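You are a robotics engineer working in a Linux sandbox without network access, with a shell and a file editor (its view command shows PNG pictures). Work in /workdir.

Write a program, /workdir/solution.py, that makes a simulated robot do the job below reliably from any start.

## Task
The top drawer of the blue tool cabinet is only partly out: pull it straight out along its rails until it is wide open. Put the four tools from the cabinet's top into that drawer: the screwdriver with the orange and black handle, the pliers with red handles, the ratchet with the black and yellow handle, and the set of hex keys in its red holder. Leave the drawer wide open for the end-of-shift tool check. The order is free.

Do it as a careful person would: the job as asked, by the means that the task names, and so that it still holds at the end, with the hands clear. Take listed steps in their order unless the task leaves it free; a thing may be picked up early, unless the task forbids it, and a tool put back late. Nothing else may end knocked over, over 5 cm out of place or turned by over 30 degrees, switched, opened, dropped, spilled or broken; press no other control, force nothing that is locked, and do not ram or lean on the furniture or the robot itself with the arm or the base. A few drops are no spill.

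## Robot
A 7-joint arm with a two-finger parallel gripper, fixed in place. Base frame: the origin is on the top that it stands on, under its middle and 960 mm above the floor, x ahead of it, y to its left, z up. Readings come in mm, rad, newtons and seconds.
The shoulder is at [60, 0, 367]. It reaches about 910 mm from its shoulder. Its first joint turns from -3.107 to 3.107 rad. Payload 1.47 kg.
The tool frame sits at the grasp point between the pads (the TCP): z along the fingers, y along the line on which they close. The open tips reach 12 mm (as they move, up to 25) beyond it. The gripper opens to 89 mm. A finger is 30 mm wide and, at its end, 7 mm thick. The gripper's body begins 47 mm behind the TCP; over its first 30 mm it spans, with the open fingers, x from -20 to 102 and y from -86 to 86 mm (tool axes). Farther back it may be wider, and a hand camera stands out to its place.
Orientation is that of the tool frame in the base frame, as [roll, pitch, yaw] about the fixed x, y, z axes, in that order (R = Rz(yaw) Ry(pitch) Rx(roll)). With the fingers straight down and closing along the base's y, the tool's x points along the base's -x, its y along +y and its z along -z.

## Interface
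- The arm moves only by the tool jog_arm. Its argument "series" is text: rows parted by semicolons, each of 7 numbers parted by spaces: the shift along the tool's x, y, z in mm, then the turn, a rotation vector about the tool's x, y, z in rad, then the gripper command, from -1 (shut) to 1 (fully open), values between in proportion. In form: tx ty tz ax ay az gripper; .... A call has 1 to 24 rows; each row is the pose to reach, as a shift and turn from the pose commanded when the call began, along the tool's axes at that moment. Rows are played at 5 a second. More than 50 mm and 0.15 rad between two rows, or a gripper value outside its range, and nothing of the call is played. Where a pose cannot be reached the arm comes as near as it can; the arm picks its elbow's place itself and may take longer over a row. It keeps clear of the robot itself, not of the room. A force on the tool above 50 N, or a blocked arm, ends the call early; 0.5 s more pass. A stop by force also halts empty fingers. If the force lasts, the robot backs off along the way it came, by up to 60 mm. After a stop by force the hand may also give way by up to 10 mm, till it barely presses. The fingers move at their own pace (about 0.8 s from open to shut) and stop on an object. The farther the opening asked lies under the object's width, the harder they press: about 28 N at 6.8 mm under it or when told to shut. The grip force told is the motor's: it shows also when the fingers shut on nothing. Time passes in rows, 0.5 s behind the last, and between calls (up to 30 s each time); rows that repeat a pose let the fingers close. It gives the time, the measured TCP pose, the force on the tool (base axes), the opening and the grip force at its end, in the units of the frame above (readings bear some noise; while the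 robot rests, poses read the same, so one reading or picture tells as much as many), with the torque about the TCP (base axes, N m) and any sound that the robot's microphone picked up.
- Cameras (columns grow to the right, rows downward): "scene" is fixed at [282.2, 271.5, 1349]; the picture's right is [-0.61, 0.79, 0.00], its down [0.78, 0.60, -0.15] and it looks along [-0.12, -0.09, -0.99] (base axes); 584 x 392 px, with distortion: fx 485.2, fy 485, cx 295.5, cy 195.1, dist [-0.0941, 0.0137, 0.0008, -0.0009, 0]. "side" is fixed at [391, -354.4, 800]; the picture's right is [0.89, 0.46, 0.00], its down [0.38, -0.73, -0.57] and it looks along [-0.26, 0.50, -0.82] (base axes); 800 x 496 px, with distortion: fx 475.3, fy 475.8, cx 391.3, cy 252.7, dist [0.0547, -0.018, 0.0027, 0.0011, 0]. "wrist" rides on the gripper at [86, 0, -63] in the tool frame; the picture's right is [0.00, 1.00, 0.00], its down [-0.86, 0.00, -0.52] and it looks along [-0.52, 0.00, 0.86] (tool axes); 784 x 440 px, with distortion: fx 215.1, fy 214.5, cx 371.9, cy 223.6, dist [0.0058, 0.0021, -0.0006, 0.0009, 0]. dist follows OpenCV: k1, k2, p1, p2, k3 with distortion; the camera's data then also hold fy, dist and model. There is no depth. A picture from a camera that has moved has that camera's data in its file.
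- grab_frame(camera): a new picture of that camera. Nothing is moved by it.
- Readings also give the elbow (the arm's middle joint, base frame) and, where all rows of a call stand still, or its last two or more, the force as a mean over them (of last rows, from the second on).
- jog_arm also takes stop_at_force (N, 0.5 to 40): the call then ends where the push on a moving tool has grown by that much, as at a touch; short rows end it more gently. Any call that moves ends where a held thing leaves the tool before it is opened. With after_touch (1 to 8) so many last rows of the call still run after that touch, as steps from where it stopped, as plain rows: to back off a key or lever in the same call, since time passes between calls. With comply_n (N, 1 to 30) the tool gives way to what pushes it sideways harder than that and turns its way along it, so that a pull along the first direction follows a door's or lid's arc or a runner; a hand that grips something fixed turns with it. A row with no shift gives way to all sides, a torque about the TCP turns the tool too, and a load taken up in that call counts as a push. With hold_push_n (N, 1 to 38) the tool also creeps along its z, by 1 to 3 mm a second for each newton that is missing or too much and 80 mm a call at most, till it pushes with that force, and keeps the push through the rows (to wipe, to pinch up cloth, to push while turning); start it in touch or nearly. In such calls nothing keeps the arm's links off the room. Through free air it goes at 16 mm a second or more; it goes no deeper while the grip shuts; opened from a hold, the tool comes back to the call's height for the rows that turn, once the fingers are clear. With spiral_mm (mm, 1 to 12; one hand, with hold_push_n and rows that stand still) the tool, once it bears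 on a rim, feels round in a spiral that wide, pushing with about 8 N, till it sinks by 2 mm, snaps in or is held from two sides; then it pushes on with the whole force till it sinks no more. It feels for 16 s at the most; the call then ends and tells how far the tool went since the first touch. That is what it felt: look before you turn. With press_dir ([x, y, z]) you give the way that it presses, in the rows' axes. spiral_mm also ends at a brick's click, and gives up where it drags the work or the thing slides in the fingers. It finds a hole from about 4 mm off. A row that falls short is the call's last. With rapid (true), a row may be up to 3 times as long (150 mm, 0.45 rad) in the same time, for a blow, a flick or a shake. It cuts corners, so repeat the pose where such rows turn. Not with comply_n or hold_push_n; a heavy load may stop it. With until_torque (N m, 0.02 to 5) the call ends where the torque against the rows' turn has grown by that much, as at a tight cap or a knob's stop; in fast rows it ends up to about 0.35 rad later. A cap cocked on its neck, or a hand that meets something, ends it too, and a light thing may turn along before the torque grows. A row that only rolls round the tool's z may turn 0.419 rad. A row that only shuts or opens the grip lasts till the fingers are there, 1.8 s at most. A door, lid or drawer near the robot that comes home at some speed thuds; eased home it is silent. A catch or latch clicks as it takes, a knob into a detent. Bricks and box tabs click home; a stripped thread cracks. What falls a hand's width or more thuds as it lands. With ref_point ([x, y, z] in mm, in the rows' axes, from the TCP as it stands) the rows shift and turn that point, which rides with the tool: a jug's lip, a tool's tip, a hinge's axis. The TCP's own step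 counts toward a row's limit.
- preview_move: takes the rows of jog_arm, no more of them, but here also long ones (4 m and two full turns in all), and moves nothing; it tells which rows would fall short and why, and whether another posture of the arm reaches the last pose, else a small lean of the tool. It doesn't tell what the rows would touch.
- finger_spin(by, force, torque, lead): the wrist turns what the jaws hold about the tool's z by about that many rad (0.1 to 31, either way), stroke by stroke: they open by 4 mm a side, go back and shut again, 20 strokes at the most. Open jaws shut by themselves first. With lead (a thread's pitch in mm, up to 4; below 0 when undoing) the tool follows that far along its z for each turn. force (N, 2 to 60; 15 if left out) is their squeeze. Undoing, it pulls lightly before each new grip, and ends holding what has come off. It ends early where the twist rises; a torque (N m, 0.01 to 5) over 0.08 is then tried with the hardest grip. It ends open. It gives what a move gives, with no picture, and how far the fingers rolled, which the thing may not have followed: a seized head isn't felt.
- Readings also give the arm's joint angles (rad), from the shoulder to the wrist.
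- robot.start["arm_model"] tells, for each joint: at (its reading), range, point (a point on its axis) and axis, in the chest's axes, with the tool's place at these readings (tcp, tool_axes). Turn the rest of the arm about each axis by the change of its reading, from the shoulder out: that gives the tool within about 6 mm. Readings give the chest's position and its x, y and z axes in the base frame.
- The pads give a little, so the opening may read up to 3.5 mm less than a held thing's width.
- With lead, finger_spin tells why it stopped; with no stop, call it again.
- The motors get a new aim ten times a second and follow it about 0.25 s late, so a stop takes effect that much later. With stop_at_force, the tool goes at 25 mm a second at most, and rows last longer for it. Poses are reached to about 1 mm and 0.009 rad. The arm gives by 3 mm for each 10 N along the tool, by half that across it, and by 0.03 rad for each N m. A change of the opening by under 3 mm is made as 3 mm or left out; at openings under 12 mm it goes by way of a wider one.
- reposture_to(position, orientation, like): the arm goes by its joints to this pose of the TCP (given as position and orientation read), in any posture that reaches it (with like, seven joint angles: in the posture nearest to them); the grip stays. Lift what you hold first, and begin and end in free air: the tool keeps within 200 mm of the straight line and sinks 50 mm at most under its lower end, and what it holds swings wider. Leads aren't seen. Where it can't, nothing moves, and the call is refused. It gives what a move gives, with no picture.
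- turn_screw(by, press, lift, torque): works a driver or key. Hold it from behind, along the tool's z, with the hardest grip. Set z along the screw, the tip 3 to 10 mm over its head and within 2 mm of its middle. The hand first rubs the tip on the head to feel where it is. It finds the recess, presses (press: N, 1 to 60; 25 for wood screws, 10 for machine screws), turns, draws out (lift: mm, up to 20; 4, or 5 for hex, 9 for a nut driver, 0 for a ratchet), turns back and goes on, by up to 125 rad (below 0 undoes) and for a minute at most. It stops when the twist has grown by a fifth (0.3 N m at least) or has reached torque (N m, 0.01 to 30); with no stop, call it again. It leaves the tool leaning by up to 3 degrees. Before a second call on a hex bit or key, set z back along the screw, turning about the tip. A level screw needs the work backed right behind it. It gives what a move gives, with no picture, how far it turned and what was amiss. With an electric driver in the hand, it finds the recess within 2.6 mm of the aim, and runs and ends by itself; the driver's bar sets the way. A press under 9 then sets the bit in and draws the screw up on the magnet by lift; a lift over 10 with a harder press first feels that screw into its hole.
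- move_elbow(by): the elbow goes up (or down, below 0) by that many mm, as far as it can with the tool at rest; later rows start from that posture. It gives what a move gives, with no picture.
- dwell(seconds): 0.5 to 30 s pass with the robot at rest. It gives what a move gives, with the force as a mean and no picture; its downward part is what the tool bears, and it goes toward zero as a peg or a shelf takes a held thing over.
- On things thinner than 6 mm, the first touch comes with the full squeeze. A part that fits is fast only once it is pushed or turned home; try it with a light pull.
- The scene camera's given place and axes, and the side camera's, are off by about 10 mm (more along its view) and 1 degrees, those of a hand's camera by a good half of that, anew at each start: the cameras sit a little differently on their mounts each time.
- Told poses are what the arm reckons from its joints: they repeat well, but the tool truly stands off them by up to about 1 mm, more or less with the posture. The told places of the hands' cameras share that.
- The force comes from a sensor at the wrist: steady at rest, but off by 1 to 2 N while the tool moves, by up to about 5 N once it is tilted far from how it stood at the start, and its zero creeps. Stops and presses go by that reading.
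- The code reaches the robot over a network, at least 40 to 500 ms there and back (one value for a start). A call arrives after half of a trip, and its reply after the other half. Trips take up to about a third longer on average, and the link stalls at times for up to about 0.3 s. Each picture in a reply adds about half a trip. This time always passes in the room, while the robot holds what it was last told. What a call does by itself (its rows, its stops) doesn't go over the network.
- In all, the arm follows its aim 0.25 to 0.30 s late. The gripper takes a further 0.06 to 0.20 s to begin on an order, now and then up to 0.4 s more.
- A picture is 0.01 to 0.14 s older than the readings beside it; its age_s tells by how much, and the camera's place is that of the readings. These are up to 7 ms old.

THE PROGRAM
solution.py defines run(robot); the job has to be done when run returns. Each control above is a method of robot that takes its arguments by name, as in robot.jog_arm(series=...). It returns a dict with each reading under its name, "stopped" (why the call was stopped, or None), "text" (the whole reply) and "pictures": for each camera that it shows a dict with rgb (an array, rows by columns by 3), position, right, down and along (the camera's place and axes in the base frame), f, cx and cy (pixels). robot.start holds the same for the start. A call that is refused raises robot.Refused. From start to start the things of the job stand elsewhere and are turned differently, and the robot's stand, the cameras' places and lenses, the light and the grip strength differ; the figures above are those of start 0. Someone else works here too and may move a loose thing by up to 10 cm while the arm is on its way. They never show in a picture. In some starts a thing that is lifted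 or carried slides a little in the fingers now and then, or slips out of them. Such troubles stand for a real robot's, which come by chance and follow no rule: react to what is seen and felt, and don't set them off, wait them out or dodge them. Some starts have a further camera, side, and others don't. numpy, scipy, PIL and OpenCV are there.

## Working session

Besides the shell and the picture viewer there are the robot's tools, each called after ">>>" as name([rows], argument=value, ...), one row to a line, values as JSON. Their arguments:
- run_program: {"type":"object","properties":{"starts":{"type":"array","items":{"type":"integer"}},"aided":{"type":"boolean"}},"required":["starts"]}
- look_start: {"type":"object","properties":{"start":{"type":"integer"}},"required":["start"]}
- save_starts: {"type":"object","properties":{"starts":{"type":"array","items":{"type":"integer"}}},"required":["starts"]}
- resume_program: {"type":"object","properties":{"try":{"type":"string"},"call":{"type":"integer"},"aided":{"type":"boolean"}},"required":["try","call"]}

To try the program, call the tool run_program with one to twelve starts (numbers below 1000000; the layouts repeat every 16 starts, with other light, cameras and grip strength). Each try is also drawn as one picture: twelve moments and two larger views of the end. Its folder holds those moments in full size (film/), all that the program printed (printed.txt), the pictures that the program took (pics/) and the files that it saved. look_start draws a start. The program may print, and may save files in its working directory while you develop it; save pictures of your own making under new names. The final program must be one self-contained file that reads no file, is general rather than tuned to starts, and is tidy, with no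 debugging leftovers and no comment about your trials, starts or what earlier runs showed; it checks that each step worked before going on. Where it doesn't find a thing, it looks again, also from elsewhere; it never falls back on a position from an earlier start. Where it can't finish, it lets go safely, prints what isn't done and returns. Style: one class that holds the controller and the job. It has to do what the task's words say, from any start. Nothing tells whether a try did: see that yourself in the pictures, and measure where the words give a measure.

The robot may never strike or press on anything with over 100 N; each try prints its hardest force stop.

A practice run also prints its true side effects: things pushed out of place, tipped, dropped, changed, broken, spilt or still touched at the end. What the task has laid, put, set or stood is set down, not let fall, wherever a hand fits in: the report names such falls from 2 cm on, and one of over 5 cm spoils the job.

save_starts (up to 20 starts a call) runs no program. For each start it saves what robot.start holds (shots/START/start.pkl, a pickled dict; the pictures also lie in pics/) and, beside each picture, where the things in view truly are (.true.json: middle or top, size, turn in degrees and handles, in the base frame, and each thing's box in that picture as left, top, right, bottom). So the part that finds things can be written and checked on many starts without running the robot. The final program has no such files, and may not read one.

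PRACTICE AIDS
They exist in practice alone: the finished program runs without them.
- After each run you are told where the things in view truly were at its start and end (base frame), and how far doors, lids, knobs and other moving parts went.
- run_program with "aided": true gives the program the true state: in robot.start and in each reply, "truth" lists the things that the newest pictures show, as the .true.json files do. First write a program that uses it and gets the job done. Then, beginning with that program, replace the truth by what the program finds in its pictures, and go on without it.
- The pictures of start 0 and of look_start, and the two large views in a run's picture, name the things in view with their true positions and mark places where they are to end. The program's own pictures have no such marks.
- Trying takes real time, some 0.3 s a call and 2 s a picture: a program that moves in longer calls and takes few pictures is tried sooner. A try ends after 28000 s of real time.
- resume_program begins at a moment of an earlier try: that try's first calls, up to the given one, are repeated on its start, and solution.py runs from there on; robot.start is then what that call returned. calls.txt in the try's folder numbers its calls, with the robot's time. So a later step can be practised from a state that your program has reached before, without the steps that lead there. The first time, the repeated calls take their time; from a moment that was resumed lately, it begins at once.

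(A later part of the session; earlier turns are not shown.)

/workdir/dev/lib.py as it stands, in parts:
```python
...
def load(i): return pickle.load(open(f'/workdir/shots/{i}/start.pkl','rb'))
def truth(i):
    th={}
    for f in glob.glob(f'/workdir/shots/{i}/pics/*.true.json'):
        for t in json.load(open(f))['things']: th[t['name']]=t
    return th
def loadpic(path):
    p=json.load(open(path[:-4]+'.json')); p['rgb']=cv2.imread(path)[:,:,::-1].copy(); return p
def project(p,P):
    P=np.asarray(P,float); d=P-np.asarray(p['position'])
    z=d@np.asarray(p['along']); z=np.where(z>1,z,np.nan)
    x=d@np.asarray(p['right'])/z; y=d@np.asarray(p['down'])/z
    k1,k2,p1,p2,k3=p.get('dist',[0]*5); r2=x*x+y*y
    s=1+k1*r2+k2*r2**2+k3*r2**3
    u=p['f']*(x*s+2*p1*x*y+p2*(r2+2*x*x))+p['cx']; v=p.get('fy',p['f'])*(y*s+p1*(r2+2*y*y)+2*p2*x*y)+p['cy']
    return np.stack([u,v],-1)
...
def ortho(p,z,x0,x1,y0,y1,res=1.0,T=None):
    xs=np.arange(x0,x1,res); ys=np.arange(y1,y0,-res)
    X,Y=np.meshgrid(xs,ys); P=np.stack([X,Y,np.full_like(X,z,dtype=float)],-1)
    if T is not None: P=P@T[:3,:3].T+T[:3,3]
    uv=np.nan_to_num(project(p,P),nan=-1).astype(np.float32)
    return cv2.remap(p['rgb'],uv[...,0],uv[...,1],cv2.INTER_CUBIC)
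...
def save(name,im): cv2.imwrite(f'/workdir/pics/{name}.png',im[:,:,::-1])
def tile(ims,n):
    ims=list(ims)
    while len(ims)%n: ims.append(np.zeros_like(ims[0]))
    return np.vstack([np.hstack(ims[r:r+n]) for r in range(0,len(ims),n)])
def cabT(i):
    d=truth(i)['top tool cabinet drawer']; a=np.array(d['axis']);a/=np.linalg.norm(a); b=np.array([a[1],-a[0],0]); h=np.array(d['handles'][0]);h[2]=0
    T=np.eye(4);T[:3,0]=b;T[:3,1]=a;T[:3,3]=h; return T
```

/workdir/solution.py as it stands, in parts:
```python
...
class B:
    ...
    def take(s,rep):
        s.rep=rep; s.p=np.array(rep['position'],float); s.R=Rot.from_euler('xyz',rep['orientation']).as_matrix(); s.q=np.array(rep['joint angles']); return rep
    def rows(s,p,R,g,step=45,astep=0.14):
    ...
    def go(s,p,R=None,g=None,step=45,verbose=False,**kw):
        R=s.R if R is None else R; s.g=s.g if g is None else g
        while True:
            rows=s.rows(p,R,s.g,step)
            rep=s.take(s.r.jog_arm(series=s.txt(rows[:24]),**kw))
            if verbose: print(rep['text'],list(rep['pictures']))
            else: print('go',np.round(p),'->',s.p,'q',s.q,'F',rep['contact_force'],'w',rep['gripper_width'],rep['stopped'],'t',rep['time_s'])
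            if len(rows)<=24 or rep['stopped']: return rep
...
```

```bash
cd /workdir/dev; python3 -c "
from lib import *
from collections import defaultdict
st=defaultdict(list); mats=[]; crops=[]
for i in range(56):
    s=load(i)
    for c,p in s['pictures'].items():
        hsv=cv2.cvtColor(p['rgb'].astype(np.float32)/255,cv2.COLOR_RGB2HSV)
        for t in json.load(open(f'../shots/{i}/pics/000_{c}.true.json'))['things']:
            if 'box' not in t or 'drawer' in t['name']: continue
            l,u,r,d=t['box']; b=hsv[max(u,0):d,max(l,0):r].reshape(-1,3)
            h=(b[:,0]+180)%360-180; m=(b[:,1]*b[:,2]>0.15)&(abs(h-25)<60)
            if m.sum()<40: continue
            st[t['name'],c].append([np.median(h[m]),np.median(b[m,1]),np.median(b[m,2]),np.percentile(b[:,2],25)])
            if c=='wrist' and t['name'] in('cross screwdriver','pliers') and len(crops)<36: crops.append(cv2.resize(p['rgb'][max(u-15,0):d+15,max(l-15,0):r+15],(160,130)))
        if c=='wrist':
            v=ortho(p,0,-100,300,-600,-180,4,cabT(i)).reshape(-1,3); v=v[v.sum(1)>0]
            if len(v)>3000: mats.append(np.median(v,0))
for k,v in sorted(st.items()):
    v=np.array(v); print(k,len(v),'hue',np.percentile(v[:,0],[0,5,50,95,100]).round(),'S',np.percentile(v[:,1],[0,50,100]).round(2),'V',np.percentile(v[:,2],[0,50,100]).round(2),'mat',np.percentile(v[:,3],[0,50,100]).round(2))
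print(np.array(mats).astype(int).tolist())
save('t',tile(crops,9))
"
```

```text
('cross screwdriver', 'scene') 56 hue [19. 20. 23. 29. 30.] S [0.37 0.53 0.62] V [0.6  0.77 0.93] mat [0.07 0.12 0.22]
('cross screwdriver', 'side') 56 hue [17. 18. 24. 29. 32.] S [0.31 0.54 0.67] V [0.45 0.82 1.  ] mat [0.04 0.14 0.22]
('cross screwdriver', 'wrist') 53 hue [ 4. 18. 23. 33. 42.] S [0.3  0.53 0.88] V [0.24 0.77 1.  ] mat [0.03 0.15 0.31]
('hex key set', 'scene') 56 hue [-1.  2.  6. 13. 16.] S [0.39 0.56 0.76] V [0.33 0.56 0.87] mat [0.06 0.11 0.33]
('hex key set', 'side') 56 hue [-3.  0.  2.  6.  9.] S [0.27 0.69 0.95] V [0.23 0.59 0.9 ] mat [0.06 0.13 0.42]
('hex key set', 'wrist') 27 hue [-1. -1.  2.  5. 10.] S [0.42 0.77 0.92] V [0.22 0.47 0.99] mat [0.02 0.16 0.24]
('pliers', 'scene') 56 hue [-7. -3.  1.  5.  6.] S [0.43 0.58 0.72] V [0.51 0.67 0.94] mat [0.05 0.11 0.33]
('pliers', 'side') 56 hue [-9. -2.  2.  5.  6.] S [0.4  0.56 0.67] V [0.54 0.74 0.89] mat [0.06 0.12 0.27]
('pliers', 'wrist') 33 hue [-5. -2.  2.  5.  6.] S [0.42 0.54 0.62] V [0.64 0.82 0.96] mat [0.07 0.14 0.56]
('ratchet', 'scene') 55 hue [42. 44. 49. 54. 60.] S [0.26 0.44 0.54] V [0.67 0.82 1.  ] mat [0.04 0.11 0.24]
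('ratchet', 'side') 56 hue [36. 41. 49. 54. 59.] S [0.31 0.47 0.71] V [0.46 0.89 1.  ] mat [0.03 0.12 0.22]
('ratchet', 'wrist') 33 hue [ 1. 31. 48. 60. 60.] S [0.25 0.43 0.81] V [0.4  0.89 1.  ] mat [0.07 0.15 0.29]
[[45, 47, 51], [57, 55, 58], [69, 68, 64], [53, 52, 56], [37, 35, 34], [49, 46, 46], [72, 71, 72], [60, 59, 52], [47, 42, 38], [52, 49, 48], [59, 58, 59], [34, 37, 39], [46, 42, 43], [44, 40, 38], [41, 39, 38], [55, 50, 44], [49, 46, 46], [33, 29, 25], [49, 46, 38], [51, 49, 45], [77, 72, 66], [59, 60, 65], [52, 54, 56], [60, 57, 54], [56, 61, 68], [48, 48, 51], [56, 56, 56], [44, 40, 42], [52, 44, 41], [52, 48, 47], [59, 57, 61], [64, 62, 59], [40, 38, 40], [63, 61, 58], [50, 47, 46], [36, 32, 29], [89, 88, 87], [57, 46, 42], [48, 45, 42], [50, 46, 42], [52, 50, 50], [46, 42, 40], [49, 46, 43]]
```

View /workdir/pics/t.png

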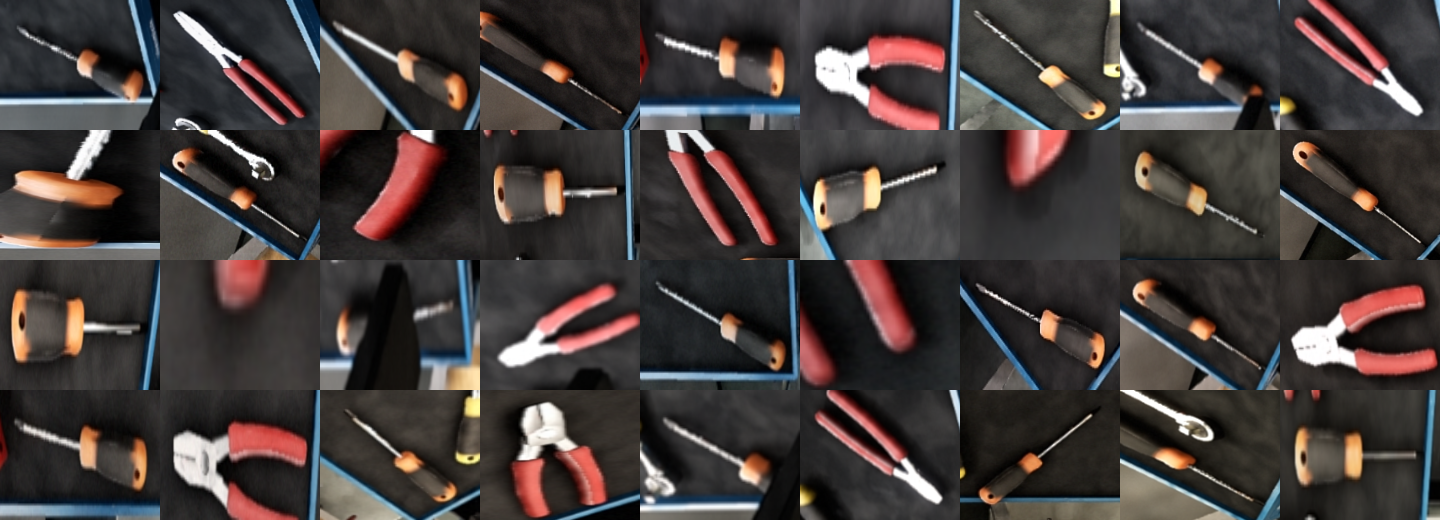

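```bash
cd /workdir; cat > dev/main.py <<'E'
"""Pull the tool cabinet's top drawer wide open and lay the four tools from the cabinet's top into it.

Lengths are in mm and angles in rad. A pose is a 4 x 4 matrix, in the base frame unless said otherwise.
The cabinet's frame has its origin on the mat, at the middle of the top's front edge, with x along that
edge and y the way the drawer opens. A tool's frame has its origin on the surface under the tool's
middle, with x toward its working end.
"""
import itertools
from collections import namedtuple

import cv2
import numpy as np
from scipy.ndimage import maximum_filter1d
from scipy.optimize import least_squares
from scipy.spatial.transform import Rotation

# The cabinet.
TOP_HALF, TOP_DEPTH = 340.0, 460.0
RIM_WIDTH, RIM_Z = 8.0, 10.0
DRAWER_HALF, DRAWER_FLOOR_Z, DRAWER_FRONT_Z = 288.0, -108.0, -30.0
FRONT_THICKNESS, HANDLE_DEPTH = 15.0, 39.0
WIDE_OPEN = 370.0

# The robot.
SHOULDER = np.array([60.0, 0.0, 0.0])
STAND_LOW, STAND_HIGH = (-137, -137, 60), (137, 212, 1000)
FULLY_OPEN = 88.8
MAX_TWIST = 2.1

# The tools. A bar is (colour, x0, y0, x1, y1, width) as seen from above; a grip is (x, width), best first.
Shape = namedtuple("Shape", "name height middle_z max_roll grips bars")
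SHAPES = (
    Shape("screwdriver", 32, 15, 0.3, ((-48, 33), (-62, 33), (-34, 32)),
          (("orange", -102, 0, -80, 0, 31), ("black", -80, 0, -24, 0, 33), ("orange", -24, 0, 0, 0, 25),
           ("steel", 0, 0, 98, 0, 6))),
    Shape("ratchet", 32, 13, 0.3, ((-8, 25), (-24, 27), (-42, 29)),
          (("yellow", -100, 0, -80, 0, 28), ("black", -80, 0, -21, 0, 29), ("yellow", -21, 0, 5, 0, 23),
           ("steel", 5, 0, 68, 0, 11), ("steel", 68, 0, 100, 0, 28))),
    Shape("pliers", 17, 8, 0.1, ((-12, 52), (-30, 55), (-50, 56)),
          (("red", -87, 20, -35, 21, 13), ("red", -35, 21, 14, 13, 14), ("red", -87, -20, -35, -21, 13),
           ("red", -35, -21, 14, -13, 14), ("steel", 28, 0, 84, 0, 21))),
    Shape("hex keys", 28, 22, 0.3, ((0, 36), (16, 36), (-16, 36), (32, 36), (-32, 36)),
          (("red", -52, 15.5, 52, 15.5, 6), ("red", -52, -15.5, 52, -15.5, 6), ("yellow", -48, -8, 33, -8, 8),
           ("steel", -48, 4, 15, 4, 15))),
)
COLOURS = ("red", "orange", "yellow", "steel")
MIN_SCORE = 0.45

Sighting = namedtuple("Sighting", "shape place score")
Grasp = namedtuple("Grasp", "hand opening width tool_in_hand")


def pose(position=(0, 0, 0), turn=(0, 0, 0)):
    """The pose at a position, turned by roll, pitch and yaw."""
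    matrix = np.eye(4)
    matrix[:3, :3] = Rotation.from_euler("xyz", turn).as_matrix()
    matrix[:3, 3] = position
    return matrix


def flat(x=0.0, y=0.0, z=0.0, yaw=0.0):
    return pose((x, y, z), (0, 0, yaw))


def fingers_down(x, y, z, yaw):
    return pose((x, y, z), (np.pi, 0, yaw))


def raised(frame, height):
    return flat(z=height) @ frame


def moved(frame, points):
    return np.asarray(points, float) @ frame[:3, :3].T + frame[:3, 3]


def inverse(frame):
    return np.linalg.inv(frame)


def distance(a, b):
    return np.linalg.norm(a[:3, 3] - b[:3, 3])


def wrap(angle):
    return (angle + np.pi) % (2 * np.pi) - np.pi


def heading(frame):
    return np.arctan2(frame[1, 0], frame[0, 0])


def bearing(frame):
    return np.arctan2(frame[1, 3] - SHOULDER[1], frame[0, 3] - SHOULDER[0])


def twist(hand):
    """How far the hand's camera side is turned from pointing away from the arm's base."""
    return wrap(heading(hand) - bearing(hand))


def drawn_out(hand, radius):
    """The same pose, shifted away from the arm's base until it is at least that far from it."""
    shift = max(0.0, radius - np.linalg.norm((hand[:3, 3] - SHOULDER)[:2]))
    return flat(shift * np.cos(bearing(hand)), shift * np.sin(bearing(hand))) @ hand


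def lattice(xs, ys, zs):
    return np.array(list(itertools.product(xs, ys, zs)), float)


def tip_reach(opening):
    """How far the fingertips stand out beyond the TCP."""
    return np.interp(opening, (0, 18, 31, 44, 58, 71, 89), (24.5, 25.3, 25.0, 23.7, 21.6, 18.5, 12.3))


def hand_outline(opening):
    """Points on the fingers, the gripper's body and its camera, in the hand's frame."""
    parts = [lattice([-62], [-17, 0, 17], [-80, -125]), lattice([72, 88, 104], [-18, 0, 18], [-58, -100])]
    for back, thickness in (0, 0), (0, 7), (10, 9), (20, 12), (35, 20), (47, 26), (58, 31), (70, 37), (82, 42):
        side = opening / 2 + thickness
        parts.append(lattice(np.linspace(-15, 15, 5), [-side, side], [tip_reach(opening) - back]))
    for back, half in (47, 25), (62, 29), (77, 33), (100, 38), (130, 38):
        parts.append(lattice([-half, half], np.linspace(-42, 42, 7), [-back]))
        parts.append(lattice([-15, 0, 15], [-52, 52], [-back]))
    return np.vstack(parts)


def bar_frames(shape):
    """For each bar of a tool: its colour, frame, length and width."""
    for colour, x0, y0, x1, y1, width in shape.bars:
        yield colour, flat(x0, y0, 0, np.arctan2(y1 - y0, x1 - x0)), np.hypot(x1 - x0, y1 - y0), width


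def tool_outline(shape):
    """Points on a tool, in its own frame."""
    return np.vstack([moved(frame, lattice(np.linspace(0, length, int(length / 8) + 2), [-width / 2, width / 2],
                                           [0, shape.height]))
                      for _, frame, length, width in bar_frames(shape)])


def box(frame, low, high, margin):
    return inverse(frame), np.subtract(low, margin), np.add(high, margin)


def clearance(points, boxes):
    """The least gap between points and boxes; below zero where a point lies inside one."""
    gaps = []
    for into_box, low, high in boxes:
        local = moved(into_box, points)
        gaps.append(np.maximum(low - local, local - high).max(-1).min())
    return min(gaps, default=np.inf)


def camera_pose(picture):
    frame = pose(picture["position"])
    frame[:3, :3] = np.column_stack([picture["right"], picture["down"], picture["along"]])
    return frame


def rectify(picture, image, camera, frame, xs, ys):
    """An image laid out like the picture, resampled on the grid xs, ys of a frame's plane; NaN where unseen."""
    grid = np.stack([*np.meshgrid(xs, ys), np.zeros((len(ys), len(xs)))], -1)
    x, y, z = np.moveaxis(moved(inverse(camera) @ frame, grid), -1, 0)
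    x, y = x / np.maximum(z, 1), y / np.maximum(z, 1)
    k1, k2, p1, p2, k3 = picture.get("dist", np.zeros(5))
    r2 = x * x + y * y
    radial = 1 + k1 * r2 + k2 * r2 ** 2 + k3 * r2 ** 3
    u = picture["cx"] + picture["f"] * (x * radial + 2 * p1 * x * y + p2 * (r2 + 2 * x * x))
    v = picture["cy"] + picture.get("fy", picture["f"]) * (y * radial + 2 * p2 * x * y + p1 * (r2 + 2 * y * y))
    outside = (z < 1) | (np.sqrt(r2) > 0.65 * np.hypot(*image.shape[:2]) / picture["f"])
    u[outside] = v[outside] = -10
    return cv2.remap(image.astype(np.float32), u.astype(np.float32), v.astype(np.float32), cv2.INTER_LINEAR,
                     borderValue=(np.nan,) * 4)


def blueness(rgb):
    red, _, blue = np.moveaxis(rgb.astype(np.float32), -1, 0)
    return np.clip((blue - red) / (blue + 40) - 0.1, 0, 1)


def guess_cabinet(picture):
    """The cabinet's rough pose: where its blue rim and drawer front fit best round the robot's stand."""
    step = 4
    span = np.arange(-1000, 1001, step)
    view = np.nan_to_num(rectify(picture, blueness(picture["rgb"]), camera_pose(picture), flat(z=RIM_Z), span, span))
    lines = cv2.morphologyEx(view, cv2.MORPH_TOPHAT, np.ones((9, 9)))
    lines = cv2.GaussianBlur(np.clip(lines / 0.15, 0, 1), (0, 0), 1.5)
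    half, depth, mid = int((TOP_HALF - RIM_WIDTH / 2) / step), int((TOP_DEPTH - RIM_WIDTH) / step), len(span) // 2
    rows, cols = np.ogrid[mid:mid + depth, mid - half:mid + half]
    best, cabinet = -1, None
    for degrees in range(360):
        turned = cv2.warpAffine(lines, cv2.getRotationMatrix2D((mid, mid), degrees, 1), lines.shape)
        across, along = cv2.blur(turned, (2 * half, 1)), cv2.blur(turned, (1, depth))
        front = maximum_filter1d(across[:, cols[0]], 80, axis=0)[rows[:, 0] + 52]
        score = (across[rows, cols] + across[rows - depth, cols] + 0.5 * front
                 + along[rows - depth // 2, cols - half] + along[rows - depth // 2, cols + half])
        if score.max() > best:
            row, col = np.unravel_index(score.argmax(), score.shape)
            best = score.max()
            cabinet = flat(yaw=np.radians(degrees)) @ flat((col - half) * step, row * step + RIM_WIDTH / 2)
    return cabinet


def blue_edge(picture, camera, frame, half_length, low, high):
    """Points of a frame's plane, between y = low and high, at which the blue paint ends toward +y."""
    xs, ys = np.arange(-half_length, half_length, 8.0), np.arange(low, high, 0.5)
    rgb = picture["rgb"].astype(np.float32)
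    paint = (rgb[..., 2] - rgb[..., 0]) * (blueness(rgb) > 0)
    points = []
    for x, profile in zip(xs, rectify(picture, paint, camera, frame, xs, ys).T):
        peak = np.nan_to_num(profile).max()
        if peak > 30:
            end = np.flatnonzero(profile > 0.45 * peak)[-1]
            if end + 8 < len(ys) and np.isfinite(profile[end + 8]):
                points.append((x, ys[end], 0))
    return np.reshape(points, (-1, 3))


def fit_rim(pictures, cabinet):
    """Fit the cabinet's pose and the hand camera's mounting error to the rim in hand pictures.

    Returns both, or None where the pictures don't show enough of the rim.
    """
    sides = [(flat(0, 0, RIM_Z), TOP_HALF), (flat(0, -TOP_DEPTH, RIM_Z, np.pi), TOP_HALF),
             (flat(TOP_HALF, -TOP_DEPTH / 2, RIM_Z, -np.pi / 2), TOP_DEPTH / 2),
             (flat(-TOP_HALF, -TOP_DEPTH / 2, RIM_Z, np.pi / 2), TOP_DEPTH / 2)]
    likely_error = np.array([200, 200, 0.2, 5, 5, 8, 0.01, 0.01, 0.01])

    def unpack(values):
        return cabinet @ flat(values[0], values[1], 0, values[2]), pose(values[3:6], values[6:])

    def misses(values):
        fitted, mount = unpack(values)
        for told, side, rays in edges:
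            camera = inverse(fitted @ side) @ told @ mount
            turned = rays @ camera[:3, :3].T
            yield (camera[1, 3] - camera[2, 3] * turned[:, 1] / turned[:, 2]) * turned[:, 2] ** 2

    def residuals(values):
        return np.concatenate([*misses(values), 2 * values / likely_error])

    best = np.zeros(9)
    for reach in 60, 20, 12:
        fitted, mount = unpack(best)
        edges = []
        for picture, (side, half_length) in itertools.product(pictures, sides):
            camera = camera_pose(picture) @ mount
            if (inverse(fitted @ side) @ camera)[1, 3] < 0:
                points = blue_edge(picture, camera, fitted @ side, half_length - 10, -reach, reach)
                rays = moved(inverse(camera) @ fitted @ side, points)
                edges.append((camera_pose(picture), side, rays / np.linalg.norm(rays, axis=1, keepdims=True)))
        best = least_squares(residuals, best, x_scale=likely_error, loss="soft_l1", f_scale=reach / 20).x
    fits = [np.sum(np.abs(miss) < 2) for miss in misses(best)]
    seen_sides = sum(sum(n for n, edge in zip(fits, edges) if edge[1] is side) > 25 for side, _ in sides)
    return unpack(best) if seen_sides >= 3 else None


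def ramp(value, low, high):
    return np.clip((value - low) / (high - low), 0, 1)


def colour_shares(rgb):
    """How much each pixel of a view of a dark surface belongs to each of COLOURS."""
    seen = np.isfinite(rgb[..., 0])
    hsv = cv2.cvtColor(np.nan_to_num(rgb) / 255, cv2.COLOR_RGB2HSV)
    hue, saturation, value = (hsv[..., 0] + 90) % 360 - 90, hsv[..., 1], hsv[..., 2]
    ground = np.median(value[seen]) if seen.any() else 1.0
    vivid = ramp(saturation * value, 0.08, 0.18) * ramp(saturation, 0.12, 0.24)
    red = vivid * ramp(hue, -35, -20) * ramp(hue, 18, 9)
    orange = vivid * ramp(hue, 8, 16) * ramp(hue, 43, 34)
    yellow = vivid * ramp(hue, 32, 41) * ramp(hue, 85, 70)
    steel = ramp(value, ground + 0.08, ground + 0.3) * (1 - np.maximum.reduce([red, orange, yellow]))
    return np.dstack([red, orange, yellow, steel]).astype(np.float32)


def template(shape):
    """Weights at 1 mm a pixel that reward each bar's colour and punish that colour close by."""
    span = np.arange(-120, 121)
    grid = np.stack([*np.meshgrid(span, span), np.zeros((len(span), len(span)))], -1)
    masks = []
    for colour, frame, length, width in bar_frames(shape):
        local = moved(inverse(frame), grid)
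        masks.append((colour, (np.abs(local[..., 0] - length / 2) <= length / 2) & (np.abs(local[..., 1]) <= width / 2)))
    weights = np.zeros((len(span), len(span), len(COLOURS)), np.float32)
    coloured = [(colour, mask) for colour, mask in masks if colour in COLOURS]
    for colour, mask in coloured:
        alike = np.any([other for name, other in coloured if name == colour], axis=0)
        near = cv2.distanceTransform((~mask).astype(np.uint8), cv2.DIST_L2, 3) < 12
        near &= cv2.distanceTransform((~alike).astype(np.uint8), cv2.DIST_L2, 3) > 2
        weights[..., COLOURS.index(colour)] += (mask / mask.sum() - near / near.sum()) / len(coloured)
    return weights


def match(picture, camera, shape, frame, half_size, step, angles):
    """The best sighting of a tool whose middle lies within half_size of a frame on the surface under it."""
    weights = cv2.GaussianBlur(template(shape), (0, 0), step / 2)[::step, ::step] * step ** 2
    mid = len(weights) // 2
    xs, ys = (step * np.arange(-(int(half / step) + mid), int(half / step) + mid + 1) for half in half_size)
    shares = colour_shares(rectify(picture, picture["rgb"], camera, raised(frame, shape.middle_z), xs, ys))
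    best = Sighting(shape, frame, -1.0)
    for angle in angles:
        turned = cv2.warpAffine(weights, cv2.getRotationMatrix2D((mid, mid), -np.degrees(angle), 1), weights.shape[:2])
        _, score, _, (col, row) = cv2.minMaxLoc(cv2.matchTemplate(shares, turned, cv2.TM_CCORR))
        if score > best.score:
            best = Sighting(shape, frame @ flat(xs[col + mid], ys[row + mid], 0, angle), score)
    return best


def find_tool(picture, camera, shape, frame, half_size):
    """Search a rectangle of a surface for a tool, coarsely and then finely."""
    rough = match(picture, camera, shape, frame, half_size, 3, np.radians(np.arange(0, 360, 5)))
    return match(picture, camera, shape, rough.place, (8, 8), 1, np.radians(np.arange(-5, 6)))


class DrawerJob:
    """Drives the arm through the job."""

    def __init__(self, robot):
        self.robot = robot
        self.note(robot.start)
        self.opening = FULLY_OPEN
        self.mount = np.eye(4)
        self.cabinet = None
        self.drawer_out = None
        self.seen = {}
        self.stowed = set()
        self.picked_at = None

    # Moving

    def note(self, reply):
        self.hand = pose(reply["position"], reply["orientation"])
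        self.joints = np.array(reply["joint angles"])
        self.width = reply["gripper_width"]
        return reply

    def route(self, *goals, step=40):
        """Poses in straight lines from the hand through the goals, turning the way that spares the last joint."""
        path, here = [], self.hand
        yaw = bearing(here) - self.joints[6] + wrap(twist(here) + self.joints[6])
        for goal in goals:
            turn = bearing(goal) + twist(goal) - yaw
            lean = Rotation.from_matrix((inverse(flat(yaw=turn) @ here) @ goal)[:3, :3]).as_rotvec()
            count = int(max(distance(here, goal) / step, (abs(turn) + np.linalg.norm(lean)) / 0.13)) + 1
            for share in np.arange(1, count + 1) / count:
                point = flat(yaw=share * turn) @ here
                point[:3, :3] = point[:3, :3] @ Rotation.from_rotvec(share * lean).as_matrix()
                point[:3, 3] = here[:3, 3] + share * (goal[:3, 3] - here[:3, 3])
                path.append(point)
            here, yaw = goal, yaw + turn
        return path

    def series(self, path, opening):
        rows = []
        for point in path:
            offset = inverse(self.hand) @ point
            row = [*offset[:3, 3], *Rotation.from_matrix(offset[:3, :3]).as_rotvec(), 2 * opening / FULLY_OPEN - 1]
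            rows.append(" ".join(f"{value:.4f}" for value in row))
        return "; ".join(rows)

    def play(self, path, **options):
        """Follow a path; returns why the arm stopped early, or None."""
        for first in range(0, len(path), 20):
            series = self.series(path[first:first + 20], self.opening)
            stopped = self.note(self.robot.jog_arm(series=series, **options))["stopped"]
            if stopped:
                return stopped
        return None

    def move(self, *goals, step=40):
        stopped = self.play(self.route(*goals, step=step))
        if stopped or distance(self.hand, goals[-1]) > 10:
            raise RuntimeError(f"the hand didn't arrive ({stopped})")

    def feel(self, goal, force):
        """Go slowly toward a goal; returns whether something stopped the hand on the way."""
        return self.play(self.route(goal, step=8), stop_at_force=force) is not None

    def set_fingers(self, opening):
        self.opening = min(opening, FULLY_OPEN)
        self.play([self.hand])

    def in_reach(self, *goals, opening):
        path = self.route(*goals)
        corners = {index for index, point in enumerate(path) if any(np.allclose(point, goal) for goal in goals)}
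        rows = [path[index] for index in sorted(corners | set(range(0, len(path), len(path) // 16 + 1)))]
        return "would fall short" not in self.robot.preview_move(series=self.series(rows, opening))["text"]

    def go_to_view(self, view):
        """Bring the empty hand to a pose high above the cabinet, with the elbow up."""
        view = self.cabinet @ view
        goals = [view]
        if self.hand[2, 3] < 90:
            goals.insert(0, drawn_out(raised(self.hand, 100 - self.hand[2, 3]), 270))
        self.move(*goals)
        if abs(self.joints[4]) > 0.35:
            self.note(self.robot.move_elbow(by=300))
        if abs(self.joints[4]) > 1 or abs(self.joints[0] - bearing(view)) > 1.5:
            self.note(self.robot.reposture_to(
                position=list(view[:3, 3]), orientation=list(Rotation.from_matrix(view[:3, :3]).as_euler("xyz")),
                like=[bearing(view), 0.0, 0.0, 2.5, 0.0, 0.7, -twist(view)]))

    # Seeing

    def picture(self, camera="wrist"):
        return self.robot.grab_frame(camera=camera)["pictures"][camera]

    def find_cabinet(self):
        """Guess the cabinet's pose from afar, then measure it with the hand camera from three directions."""
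        for attempt, camera in enumerate([*self.robot.start["pictures"]] * 2):
            self.cabinet = guess_cabinet(self.picture(camera) if attempt else self.robot.start["pictures"]["scene"])
            pictures = []
            for yaw in np.array([-1.5, 0, 1.5]) * np.sign(self.joints[6] or 1):
                self.go_to_view(fingers_down(215, -215, 220, yaw))
                pictures.append(self.picture())
            fit = fit_rim(pictures, self.cabinet)
            if fit:
                self.cabinet, self.mount = fit
                if any(self.measure_drawer(picture) for picture in pictures):
                    return
        raise RuntimeError("the cabinet and its drawer weren't found")

    def measure_drawer(self, picture):
        """Update how far the drawer's front stands out of the cabinet; returns whether the picture shows it."""
        camera = camera_pose(picture) @ self.mount
        edge = blue_edge(picture, camera, raised(self.cabinet, DRAWER_FRONT_Z), DRAWER_HALF, 20, WIDE_OPEN + 50)[:, 1]
        if len(edge) < 20 or np.sum(np.abs(edge - np.median(edge)) < 3) < max(20, len(edge) / 2):
            return False
        self.drawer_out = np.median(edge)
        return True

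    def top_area(self):
        return self.cabinet @ flat(0, -TOP_DEPTH / 2), (TOP_HALF, TOP_DEPTH / 2)

    def drawer_area(self):
        depth = self.drawer_out - FRONT_THICKNESS
        return self.cabinet @ flat(0, depth / 2, DRAWER_FLOOR_Z), (DRAWER_HALF, depth / 2)

    def spot(self, picture, shapes, frame, half_size):
        """Record where the picture shows these tools in an area; returns the names of those it shows."""
        found = set()
        for shape in shapes:
            sighting = find_tool(picture, camera_pose(picture) @ self.mount, shape, frame, half_size)
            if sighting.score > MIN_SCORE:
                self.seen[shape.name] = sighting
                found.add(shape.name)
        return found

    def search(self, shapes, views, area):
        """Look from one view after another until all these tools are found; returns the names found."""
        found = set()
        for view in views:
            self.go_to_view(view)
            found |= self.spot(self.picture(), [shape for shape in shapes if shape.name not in found], *area)
            if len(found) == len(shapes):
                break
        return found

    def search_top(self, shapes):
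        views = [fingers_down(215, -215, 220, 0), fingers_down(200, -140, 200, 1.0), fingers_down(190, -330, 200, -1.2)]
        return self.search(shapes, views, self.top_area())

    def search_drawer(self, shapes):
        views = [fingers_down(60, 180, 120, 0), fingers_down(130, 200, 120, 1.3), fingers_down(-50, 230, 120, 1.6)]
        return self.search(shapes, views, self.drawer_area())

    # Planning

    def obstacles(self, but=None):
        """Boxes round the robot's stand, the cabinet, the drawer and the tools, each with room to spare."""
        inner, front = TOP_HALF - RIM_WIDTH, self.drawer_out - FRONT_THICKNESS
        fixed = [((-TOP_HALF, -TOP_DEPTH, -900), (TOP_HALF, 0, -6), 3),
                 ((-TOP_HALF, -RIM_WIDTH, 0), (TOP_HALF, 0, RIM_Z), 2),
                 ((-TOP_HALF, -TOP_DEPTH, 0), (TOP_HALF, RIM_WIDTH - TOP_DEPTH, RIM_Z), 2),
                 ((inner, -TOP_DEPTH, 0), (TOP_HALF, 0, RIM_Z), 2),
                 ((-TOP_HALF, -TOP_DEPTH, 0), (-inner, 0, RIM_Z), 2),
                 ((DRAWER_HALF, 0, -200), (TOP_HALF, front, DRAWER_FRONT_Z), 4),
                 ((-TOP_HALF, 0, -200), (-DRAWER_HALF, front, DRAWER_FRONT_Z), 4),
                 ((-TOP_HALF, front, -200), (TOP_HALF, self.drawer_out + HANDLE_DEPTH, DRAWER_FRONT_Z), 4)]
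        boxes = [box(np.eye(4), STAND_LOW, STAND_HIGH, 12)] + [box(self.cabinet, *part) for part in fixed]
        return boxes + self.tool_boxes(but, 2.5)

    def tool_boxes(self, but, margin):
        return [box(place @ frame, (0, -width / 2, 0), (length, width / 2, shape.height), margin)
                for shape, place, _ in self.seen.values() if shape.name != but
                for _, frame, length, width in bar_frames(shape)]

    def grasps(self, name):
        """Ways to pinch a tool across its length with the hand clear of everything, the plainest first."""
        shape, place, _ = self.seen[name]
        boxes = self.obstacles()
        options = []
        for (rank, (x, width)), flip, pitch, roll, (gap, shift) in itertools.product(
                enumerate(shape.grips), (0, np.pi), (0, 0.17, -0.17, 0.35, -0.35, 0.5, -0.5), (0, 0.13, -0.13, 0.26, -0.26),
                ((26, 0), (14, 0), (20, 6), (20, -6), (8, 0))):
            hand = place @ fingers_down(x, 0, 0, flip)
            if abs(roll) <= shape.max_roll and abs(twist(hand)) < MAX_TWIST:
                cost = (0.12 * rank + abs(pitch) + 3 * abs(roll) + 1.2 / gap + 0.01 * abs(shift)
                        + 0.06 * abs(twist(hand)) + 0.03 * abs(wrap(heading(hand) - heading(self.hand))))
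                options.append((cost, x, width, flip, pitch, roll, gap, shift))
        for _, x, width, flip, pitch, roll, gap, shift in sorted(options):
            hand = place @ flat(x, 0, shape.middle_z, flip) @ pose(turn=(np.pi + roll, pitch, 0))
            hand = hand @ flat(z=shape.middle_z - tip_reach(width))
            outline = hand_outline(width + gap)
            lowest = moved(hand, np.vstack([outline, hand_outline(width)]))[:, 2].min()
            hand = raised(hand, place[2, 3] + 2 - lowest)
            shifted = place @ flat(y=shift) @ inverse(place) @ hand
            if all(clearance(moved(raised(shifted, height), outline), boxes) > 0 for height in (0, 12, 25)):
                yield Grasp(shifted, width + gap, width, inverse(hand) @ place)

    @staticmethod
    def viewpoint(grasp):
        return drawn_out(raised(grasp.hand, 100), 270)

    def choose_grasp(self, name):
        for grasp in itertools.islice(self.grasps(name), 0, 60, 1):
            above = raised(grasp.hand, 42)
            if self.in_reach(self.viewpoint(grasp), above, grasp.hand, above, opening=grasp.opening):
                return grasp
        return None

    def carries(self, name, grasp):
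        """Ways to take a gripped tool to a free place in the drawer, as goals that end on the drawer's floor."""
        tool = moved(grasp.tool_in_hand, tool_outline(self.seen[name].shape))
        load = np.vstack([tool, hand_outline(grasp.width)])
        boxes, neighbours = self.obstacles(but=name), self.tool_boxes(name, 25)
        floor, _ = self.drawer_area()
        lift = 45
        above = raised(grasp.hand, lift)
        for x in 185, 95, 5, -85, -175, 140, 50, -40, -130:
            ends = [floor @ flat(x, 0, 0, yaw) @ inverse(grasp.tool_in_hand) for yaw in (np.pi / 2, -np.pi / 2)]
            for end in sorted(ends, key=lambda hand: abs(twist(hand))):
                if (abs(twist(end)) > MAX_TWIST or clearance(moved(end, tool), neighbours) < 0
                        or clearance(moved(end, hand_outline(grasp.width + 20)), boxes) < 0):
                    continue
                over = raised(end, above[2, 3] - end[2, 3])
                for via in [], [drawn_out(above, 290)], [drawn_out(above, 290), self.over_front(over)]:
                    goals = [above, *via, over, end]
                    path = self.route(*goals, step=15)[lift // 15 + 1:]
                    if clearance(np.vstack([moved(point, load) for point in path]), boxes) > 0:
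                        yield goals

    def over_front(self, hand):
        """The same hand at the same height, over the front of the cabinet's top and well away from the stand."""
        shifted = hand.copy()
        shifted[:2, 3] = moved(self.cabinet, (170, -130, 0))[:2]
        return shifted

    # The job

    def open_drawer(self):
        """Pinch the handle and the drawer's front from above and draw them out to the rails' stop."""
        thickness = FRONT_THICKNESS + HANDLE_DEPTH
        for force in 10, 20, 30:
            y = self.drawer_out + HANDLE_DEPTH - thickness / 2
            grips = [self.cabinet @ fingers_down(x, y, DRAWER_FRONT_Z - 5, yaw)
                     for x in (0, 50, 100, 150) for yaw in (0, np.pi)]
            stand = [box(np.eye(4), STAND_LOW, STAND_HIGH, 60)]
            self.opening = FULLY_OPEN
            for grip in grips:
                end = self.cabinet @ flat(y=WIDE_OPEN + 30 - self.drawer_out) @ inverse(self.cabinet) @ grip
                if (max(abs(twist(grip)), abs(twist(end))) < MAX_TWIST
                        and clearance(moved(grip, hand_outline(FULLY_OPEN)), stand) > 0
                        and self.in_reach(raised(grip, 150), grip, end, opening=FULLY_OPEN)):
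                    break
            else:
                raise RuntimeError("the drawer's handle is out of reach")
            self.move(raised(grip, 150), raised(grip, 35))
            if not self.feel(grip, 8):
                self.set_fingers(0)
                if abs(self.width - thickness) < 8:
                    self.feel(end, force)
                self.set_fingers(thickness + 24)
            self.move(raised(self.hand, 100))
            self.opening = FULLY_OPEN
            if self.drawer_is_wide_open():
                return
        raise RuntimeError("the drawer doesn't come wide open")

    def drawer_is_wide_open(self):
        for view in fingers_down(60, 180, 120, 0), fingers_down(130, 60, 150, -0.6), fingers_down(170, -60, 200, -1.2):
            self.go_to_view(view)
            if self.measure_drawer(self.picture()):
                return self.drawer_out > WIDE_OPEN - 10
        raise RuntimeError("the drawer's front can't be seen")

    def still_there(self, name, tolerance):
        """Look at a tool again from close by; returns whether it lies where it was last seen."""
        shape, place, _ = self.seen[name]
        if not self.spot(self.picture(), [shape], place, (130, 130)):
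            raise RuntimeError(f"the {name} went out of sight")
        change = inverse(place) @ self.seen[name].place
        return np.linalg.norm(change[:2, 3]) < tolerance and abs(np.sin(heading(change))) < tolerance / 70

    def pick(self, name):
        """Shut the fingers on a tool; returns the grasp."""
        for _ in range(4):
            grasp = self.choose_grasp(name)
            if grasp is None:
                raise RuntimeError(f"there is no room to grip the {name}")
            self.opening = FULLY_OPEN
            self.move(self.viewpoint(grasp))
            if not self.still_there(name, 25):
                continue
            grasp = self.choose_grasp(name)
            if grasp is None:
                continue
            self.opening = grasp.opening
            self.move(raised(grasp.hand, 42))
            self.feel(grasp.hand, 5)
            if distance(self.hand, grasp.hand) < 5 and self.still_there(name, 10):
                self.set_fingers(0)
                if abs(self.width - grasp.width) < 10:
                    self.picked_at = self.hand
                    return grasp
                self.set_fingers(grasp.opening)
            self.move(raised(grasp.hand, 42), self.viewpoint(grasp))
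            self.still_there(name, 10)
        raise RuntimeError(f"the {name} couldn't be gripped")

    def let_go(self):
        self.set_fingers(self.width + 18)
        self.picked_at = None
        self.move(raised(self.hand, 42))

    def stow(self, name):
        """Take a tool to the drawer, set it down on the floor and see that it lies there."""
        grasp = self.pick(name)
        for goals in itertools.islice(self.carries(name, grasp), 12):
            if self.in_reach(*goals, opening=grasp.width):
                break
        else:
            raise RuntimeError(f"there is no clear way to the drawer for the {name}")
        *way, end = goals
        self.move(way[0], step=12)
        self.move(*way[1:], raised(end, 45), step=25)
        if not self.feel(raised(end, -8), 6) or distance(self.hand, end) > 15:
            raise RuntimeError(f"the {name} didn't come down on the drawer's floor")
        self.let_go()
        self.opening = FULLY_OPEN
        self.move(raised(end, 130))
        if not self.spot(self.picture(), [self.seen[name].shape], *self.drawer_area()):
            raise RuntimeError(f"the {name} isn't to be seen in the drawer")
        self.stowed.add(name)

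    def recover(self):
        """Set down whatever is held and lift the hand clear."""
        if self.picked_at is not None and self.width > 5:
            above = raised(self.picked_at, 45)
            self.play(self.route(raised(self.hand, max(0, above[2, 3] - self.hand[2, 3])), above, step=20))
            self.feel(raised(self.hand, -200), 6)
            self.let_go()
        self.picked_at = None
        self.play(self.route(raised(self.hand, max(0, 70 - self.hand[2, 3]))))

    def stow_tools(self):
        for _ in range(12):
            left = [shape for shape in SHAPES if shape.name not in self.stowed]
            if not left:
                return
            found = self.search_top(left)
            if not found:
                raise RuntimeError("a tool isn't on the cabinet's top")
            name = max(found, key=lambda tool: (inverse(self.cabinet) @ self.seen[tool].place)[1, 3])
            try:
                self.stow(name)
            except (RuntimeError, self.robot.Refused) as trouble:
                print(f"Trying again: {trouble}.")
                self.recover()

    def run(self):
        try:
            self.find_cabinet()
            self.open_drawer()
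            self.stow_tools()
            missing = {shape.name for shape in SHAPES} - self.search_drawer(SHAPES)
            if not self.drawer_is_wide_open():
                self.open_drawer()
            print(f"Not in the drawer: {', '.join(sorted(missing))}." if missing else "Done.")
        except (RuntimeError, self.robot.Refused) as trouble:
            print(f"Not done: {trouble}.")
            self.recover()


def run(robot):
    DrawerJob(robot).run()
E
cat > dev/probe.py <<'E'


# ---- practice wrapper (not part of the final program) ----
import pickle as _pickle, time as _time
_NAMES = {"screwdriver": "cross screwdriver", "hex keys": "hex key set", "pliers": "pliers", "ratchet": "ratchet"}
class _Spy:
    def __init__(s, robot):
        s.r = robot; s.start = robot.start; s.Refused = robot.Refused; s.n = 0; s.truth = {}; s.t = 0; s.log = []; s.see(robot.start)
    def see(s, rep):
        for t in rep.get("truth", []): s.truth[t["name"]] = t
    def __getattr__(s, name):
        def call(**kw):
            try: rep = getattr(s.r, name)(**kw)
            except s.r.Refused as e:
                print("  REFUSED", name, e); raise
            s.n += 1; s.see(rep)
            if name == "preview_move":
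                if "short" in rep["text"]: print(f"  {s.n} preview:", rep["text"][18:110])
            elif name != "grab_frame":
                s.t = rep["time_s"]
                extra = [l for l in rep["text"].split("\n") if l.split(":")[0] not in ("time_s","position","orientation","contact_force","torque","gripper_width","finger_force","joint angles","elbow","chest position","chest axes","joints allow a turn about the tool's z of")]
                extra = " ".join(extra).replace("the force on the tool changed by as much as was asked; the commanded pose now lies on the row's line, as far along as the tool got", "TOUCH")
                print(f"  {s.n} {name[:4]} t{s.t:.0f}", np.round(rep["position"]).astype(int), "q", np.round(rep["joint angles"], 1), "F", np.round(rep["contact_force"], 1), "w", rep["gripper_width"], extra)
            return rep
        return call
_find_tool = find_tool
def find_tool(picture, camera, shape, frame, half_size):
    s = _find_tool(picture, camera, shape, frame, half_size); t = _job.robot.truth.get(_NAMES[shape.name]); e = ""
    if t:
        T = flat(*t["centre"], np.radians(t["yaw"])); D = inverse(T) @ s.place
        e = f"err {D[0,3]:.1f} {D[1,3]:.1f} {np.degrees(heading(D)):.1f} truez {t['centre'][2]} tilt {t.get('tilt')}"
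    print(f"  {_job.robot.n} see {shape.name} {s.score:.2f}", s.place[:3, 3].round(), f"{np.degrees(heading(s.place)):.0f}", e)
    return s
class _Job(DrawerJob):
    def measure_drawer(s, picture):
        ok = super().measure_drawer(picture); d = s.robot.truth.get("top tool cabinet drawer")
        print("  drawer", ok, s.drawer_out, d and d["now"]); return ok
    def find_cabinet(s):
        super().find_cabinet()
        print("CAB", s.cabinet[:2, 3].round(1), round(np.degrees(heading(s.cabinet)), 2), "mount", s.mount[:3, 3].round(1), np.degrees(Rotation.from_matrix(s.mount[:3, :3]).as_rotvec()).round(2))
    def choose_grasp(s, name):
        g = super().choose_grasp(name)
        if g is not None:
            D = inverse(s.seen[name].place) @ g.hand
            print("  grasp", name, D[:3, 3].round(1), Rotation.from_matrix(D[:3, :3] @ np.diag([1, -1, -1])).as_euler("xyz").round(2), "open", g.opening, "twist", round(twist(g.hand), 2))
        return g
    def stow(s, name):
        print("STOW", name); return super().stow(name)
def run(robot):
    global _job
    np.set_printoptions(suppress=True, linewidth=200)
    _job = _Job(_Spy(robot)); _job.run()
    print("cpu", round(_time.process_time(), 1))
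E
cat dev/main.py dev/probe.py > solution.py
cd dev; python3 -c "
from lib import loadpic,cabT,truth
import main as m, numpy as np, time
C=cabT(0)@m.flat(0,-162)
pics=[loadpic(f'/workdir/runs/{f}_wrist.png') for f in ['002_start0/pics/014','002_start0/pics/016','004_start0/pics/029','004_start0/pics/054']]
t=time.time(); c,mount=m.fit_rim(pics,C@m.flat(20,-15,0,0.02)); print(c[:3,3],m.heading(c),mount[:3,3],m.Rotation.from_matrix(mount[:3,:3]).as_rotvec(),time.time()-t)
N={'screwdriver':'cross screwdriver','hex keys':'hex key set'}
for p in pics:
  for sh in m.SHAPES:
    t=time.time(); s=m.find_tool(p,m.camera_pose(p)@mount,sh,c@m.flat(0,-230),(340,230)); tr=truth(0)[N.get(sh.name,sh.name)]
    D=m.inverse(m.flat(*tr['centre'],np.radians(tr['yaw'])))@s.place
    print(sh.name,round(s.score,2),D[:2,3].round(1),round(np.degrees(m.heading(D)),1),round(time.time()-t,2))
"
```

```text
[200.80824578 211.13518754   0.        ] -0.0027934223506446893 [ 1.09086273  2.07041194 -1.52874262] [ 0.00510746 -0.01714857  0.00793158] 0.27657365798950195
screwdriver 0.49 [-3.2 -1. ] -1.2 0.73
ratchet 0.61 [-3.3 -1.6] 0.8 0.81
pliers 0.9 [2.2 6. ] -1.2 0.73
hex keys 0.72 [2.1 0.3] -1.2 0.7
screwdriver 0.63 [-7.9 -1. ] -2.2 0.72
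ratchet 0.67 [-3.3  0.4] -0.2 0.7
pliers 0.68 [-0.3  7.3] -0.2 0.73
hex keys 0.63 [4.1 0.2] -1.2 0.64
screwdriver 0.37 [-21.2   1. ] 1.8 0.64
ratchet 0.71 [ 0.9 -0.2] -0.2 0.64
pliers 0.53 [2.1 1.4] -1.2 0.65
hex keys 0.64 [2.9 3.2] -0.2 0.66
screwdriver 0.31 [ 446.2 -203.1] 111.8 0.65
ratchet 0.64 [-1.3 -0.6] -1.2 0.67
pliers 0.65 [0.3 4.2] -2.2 0.68
hex keys 0.88 [ 2.  -0.8] -0.2 0.7
```

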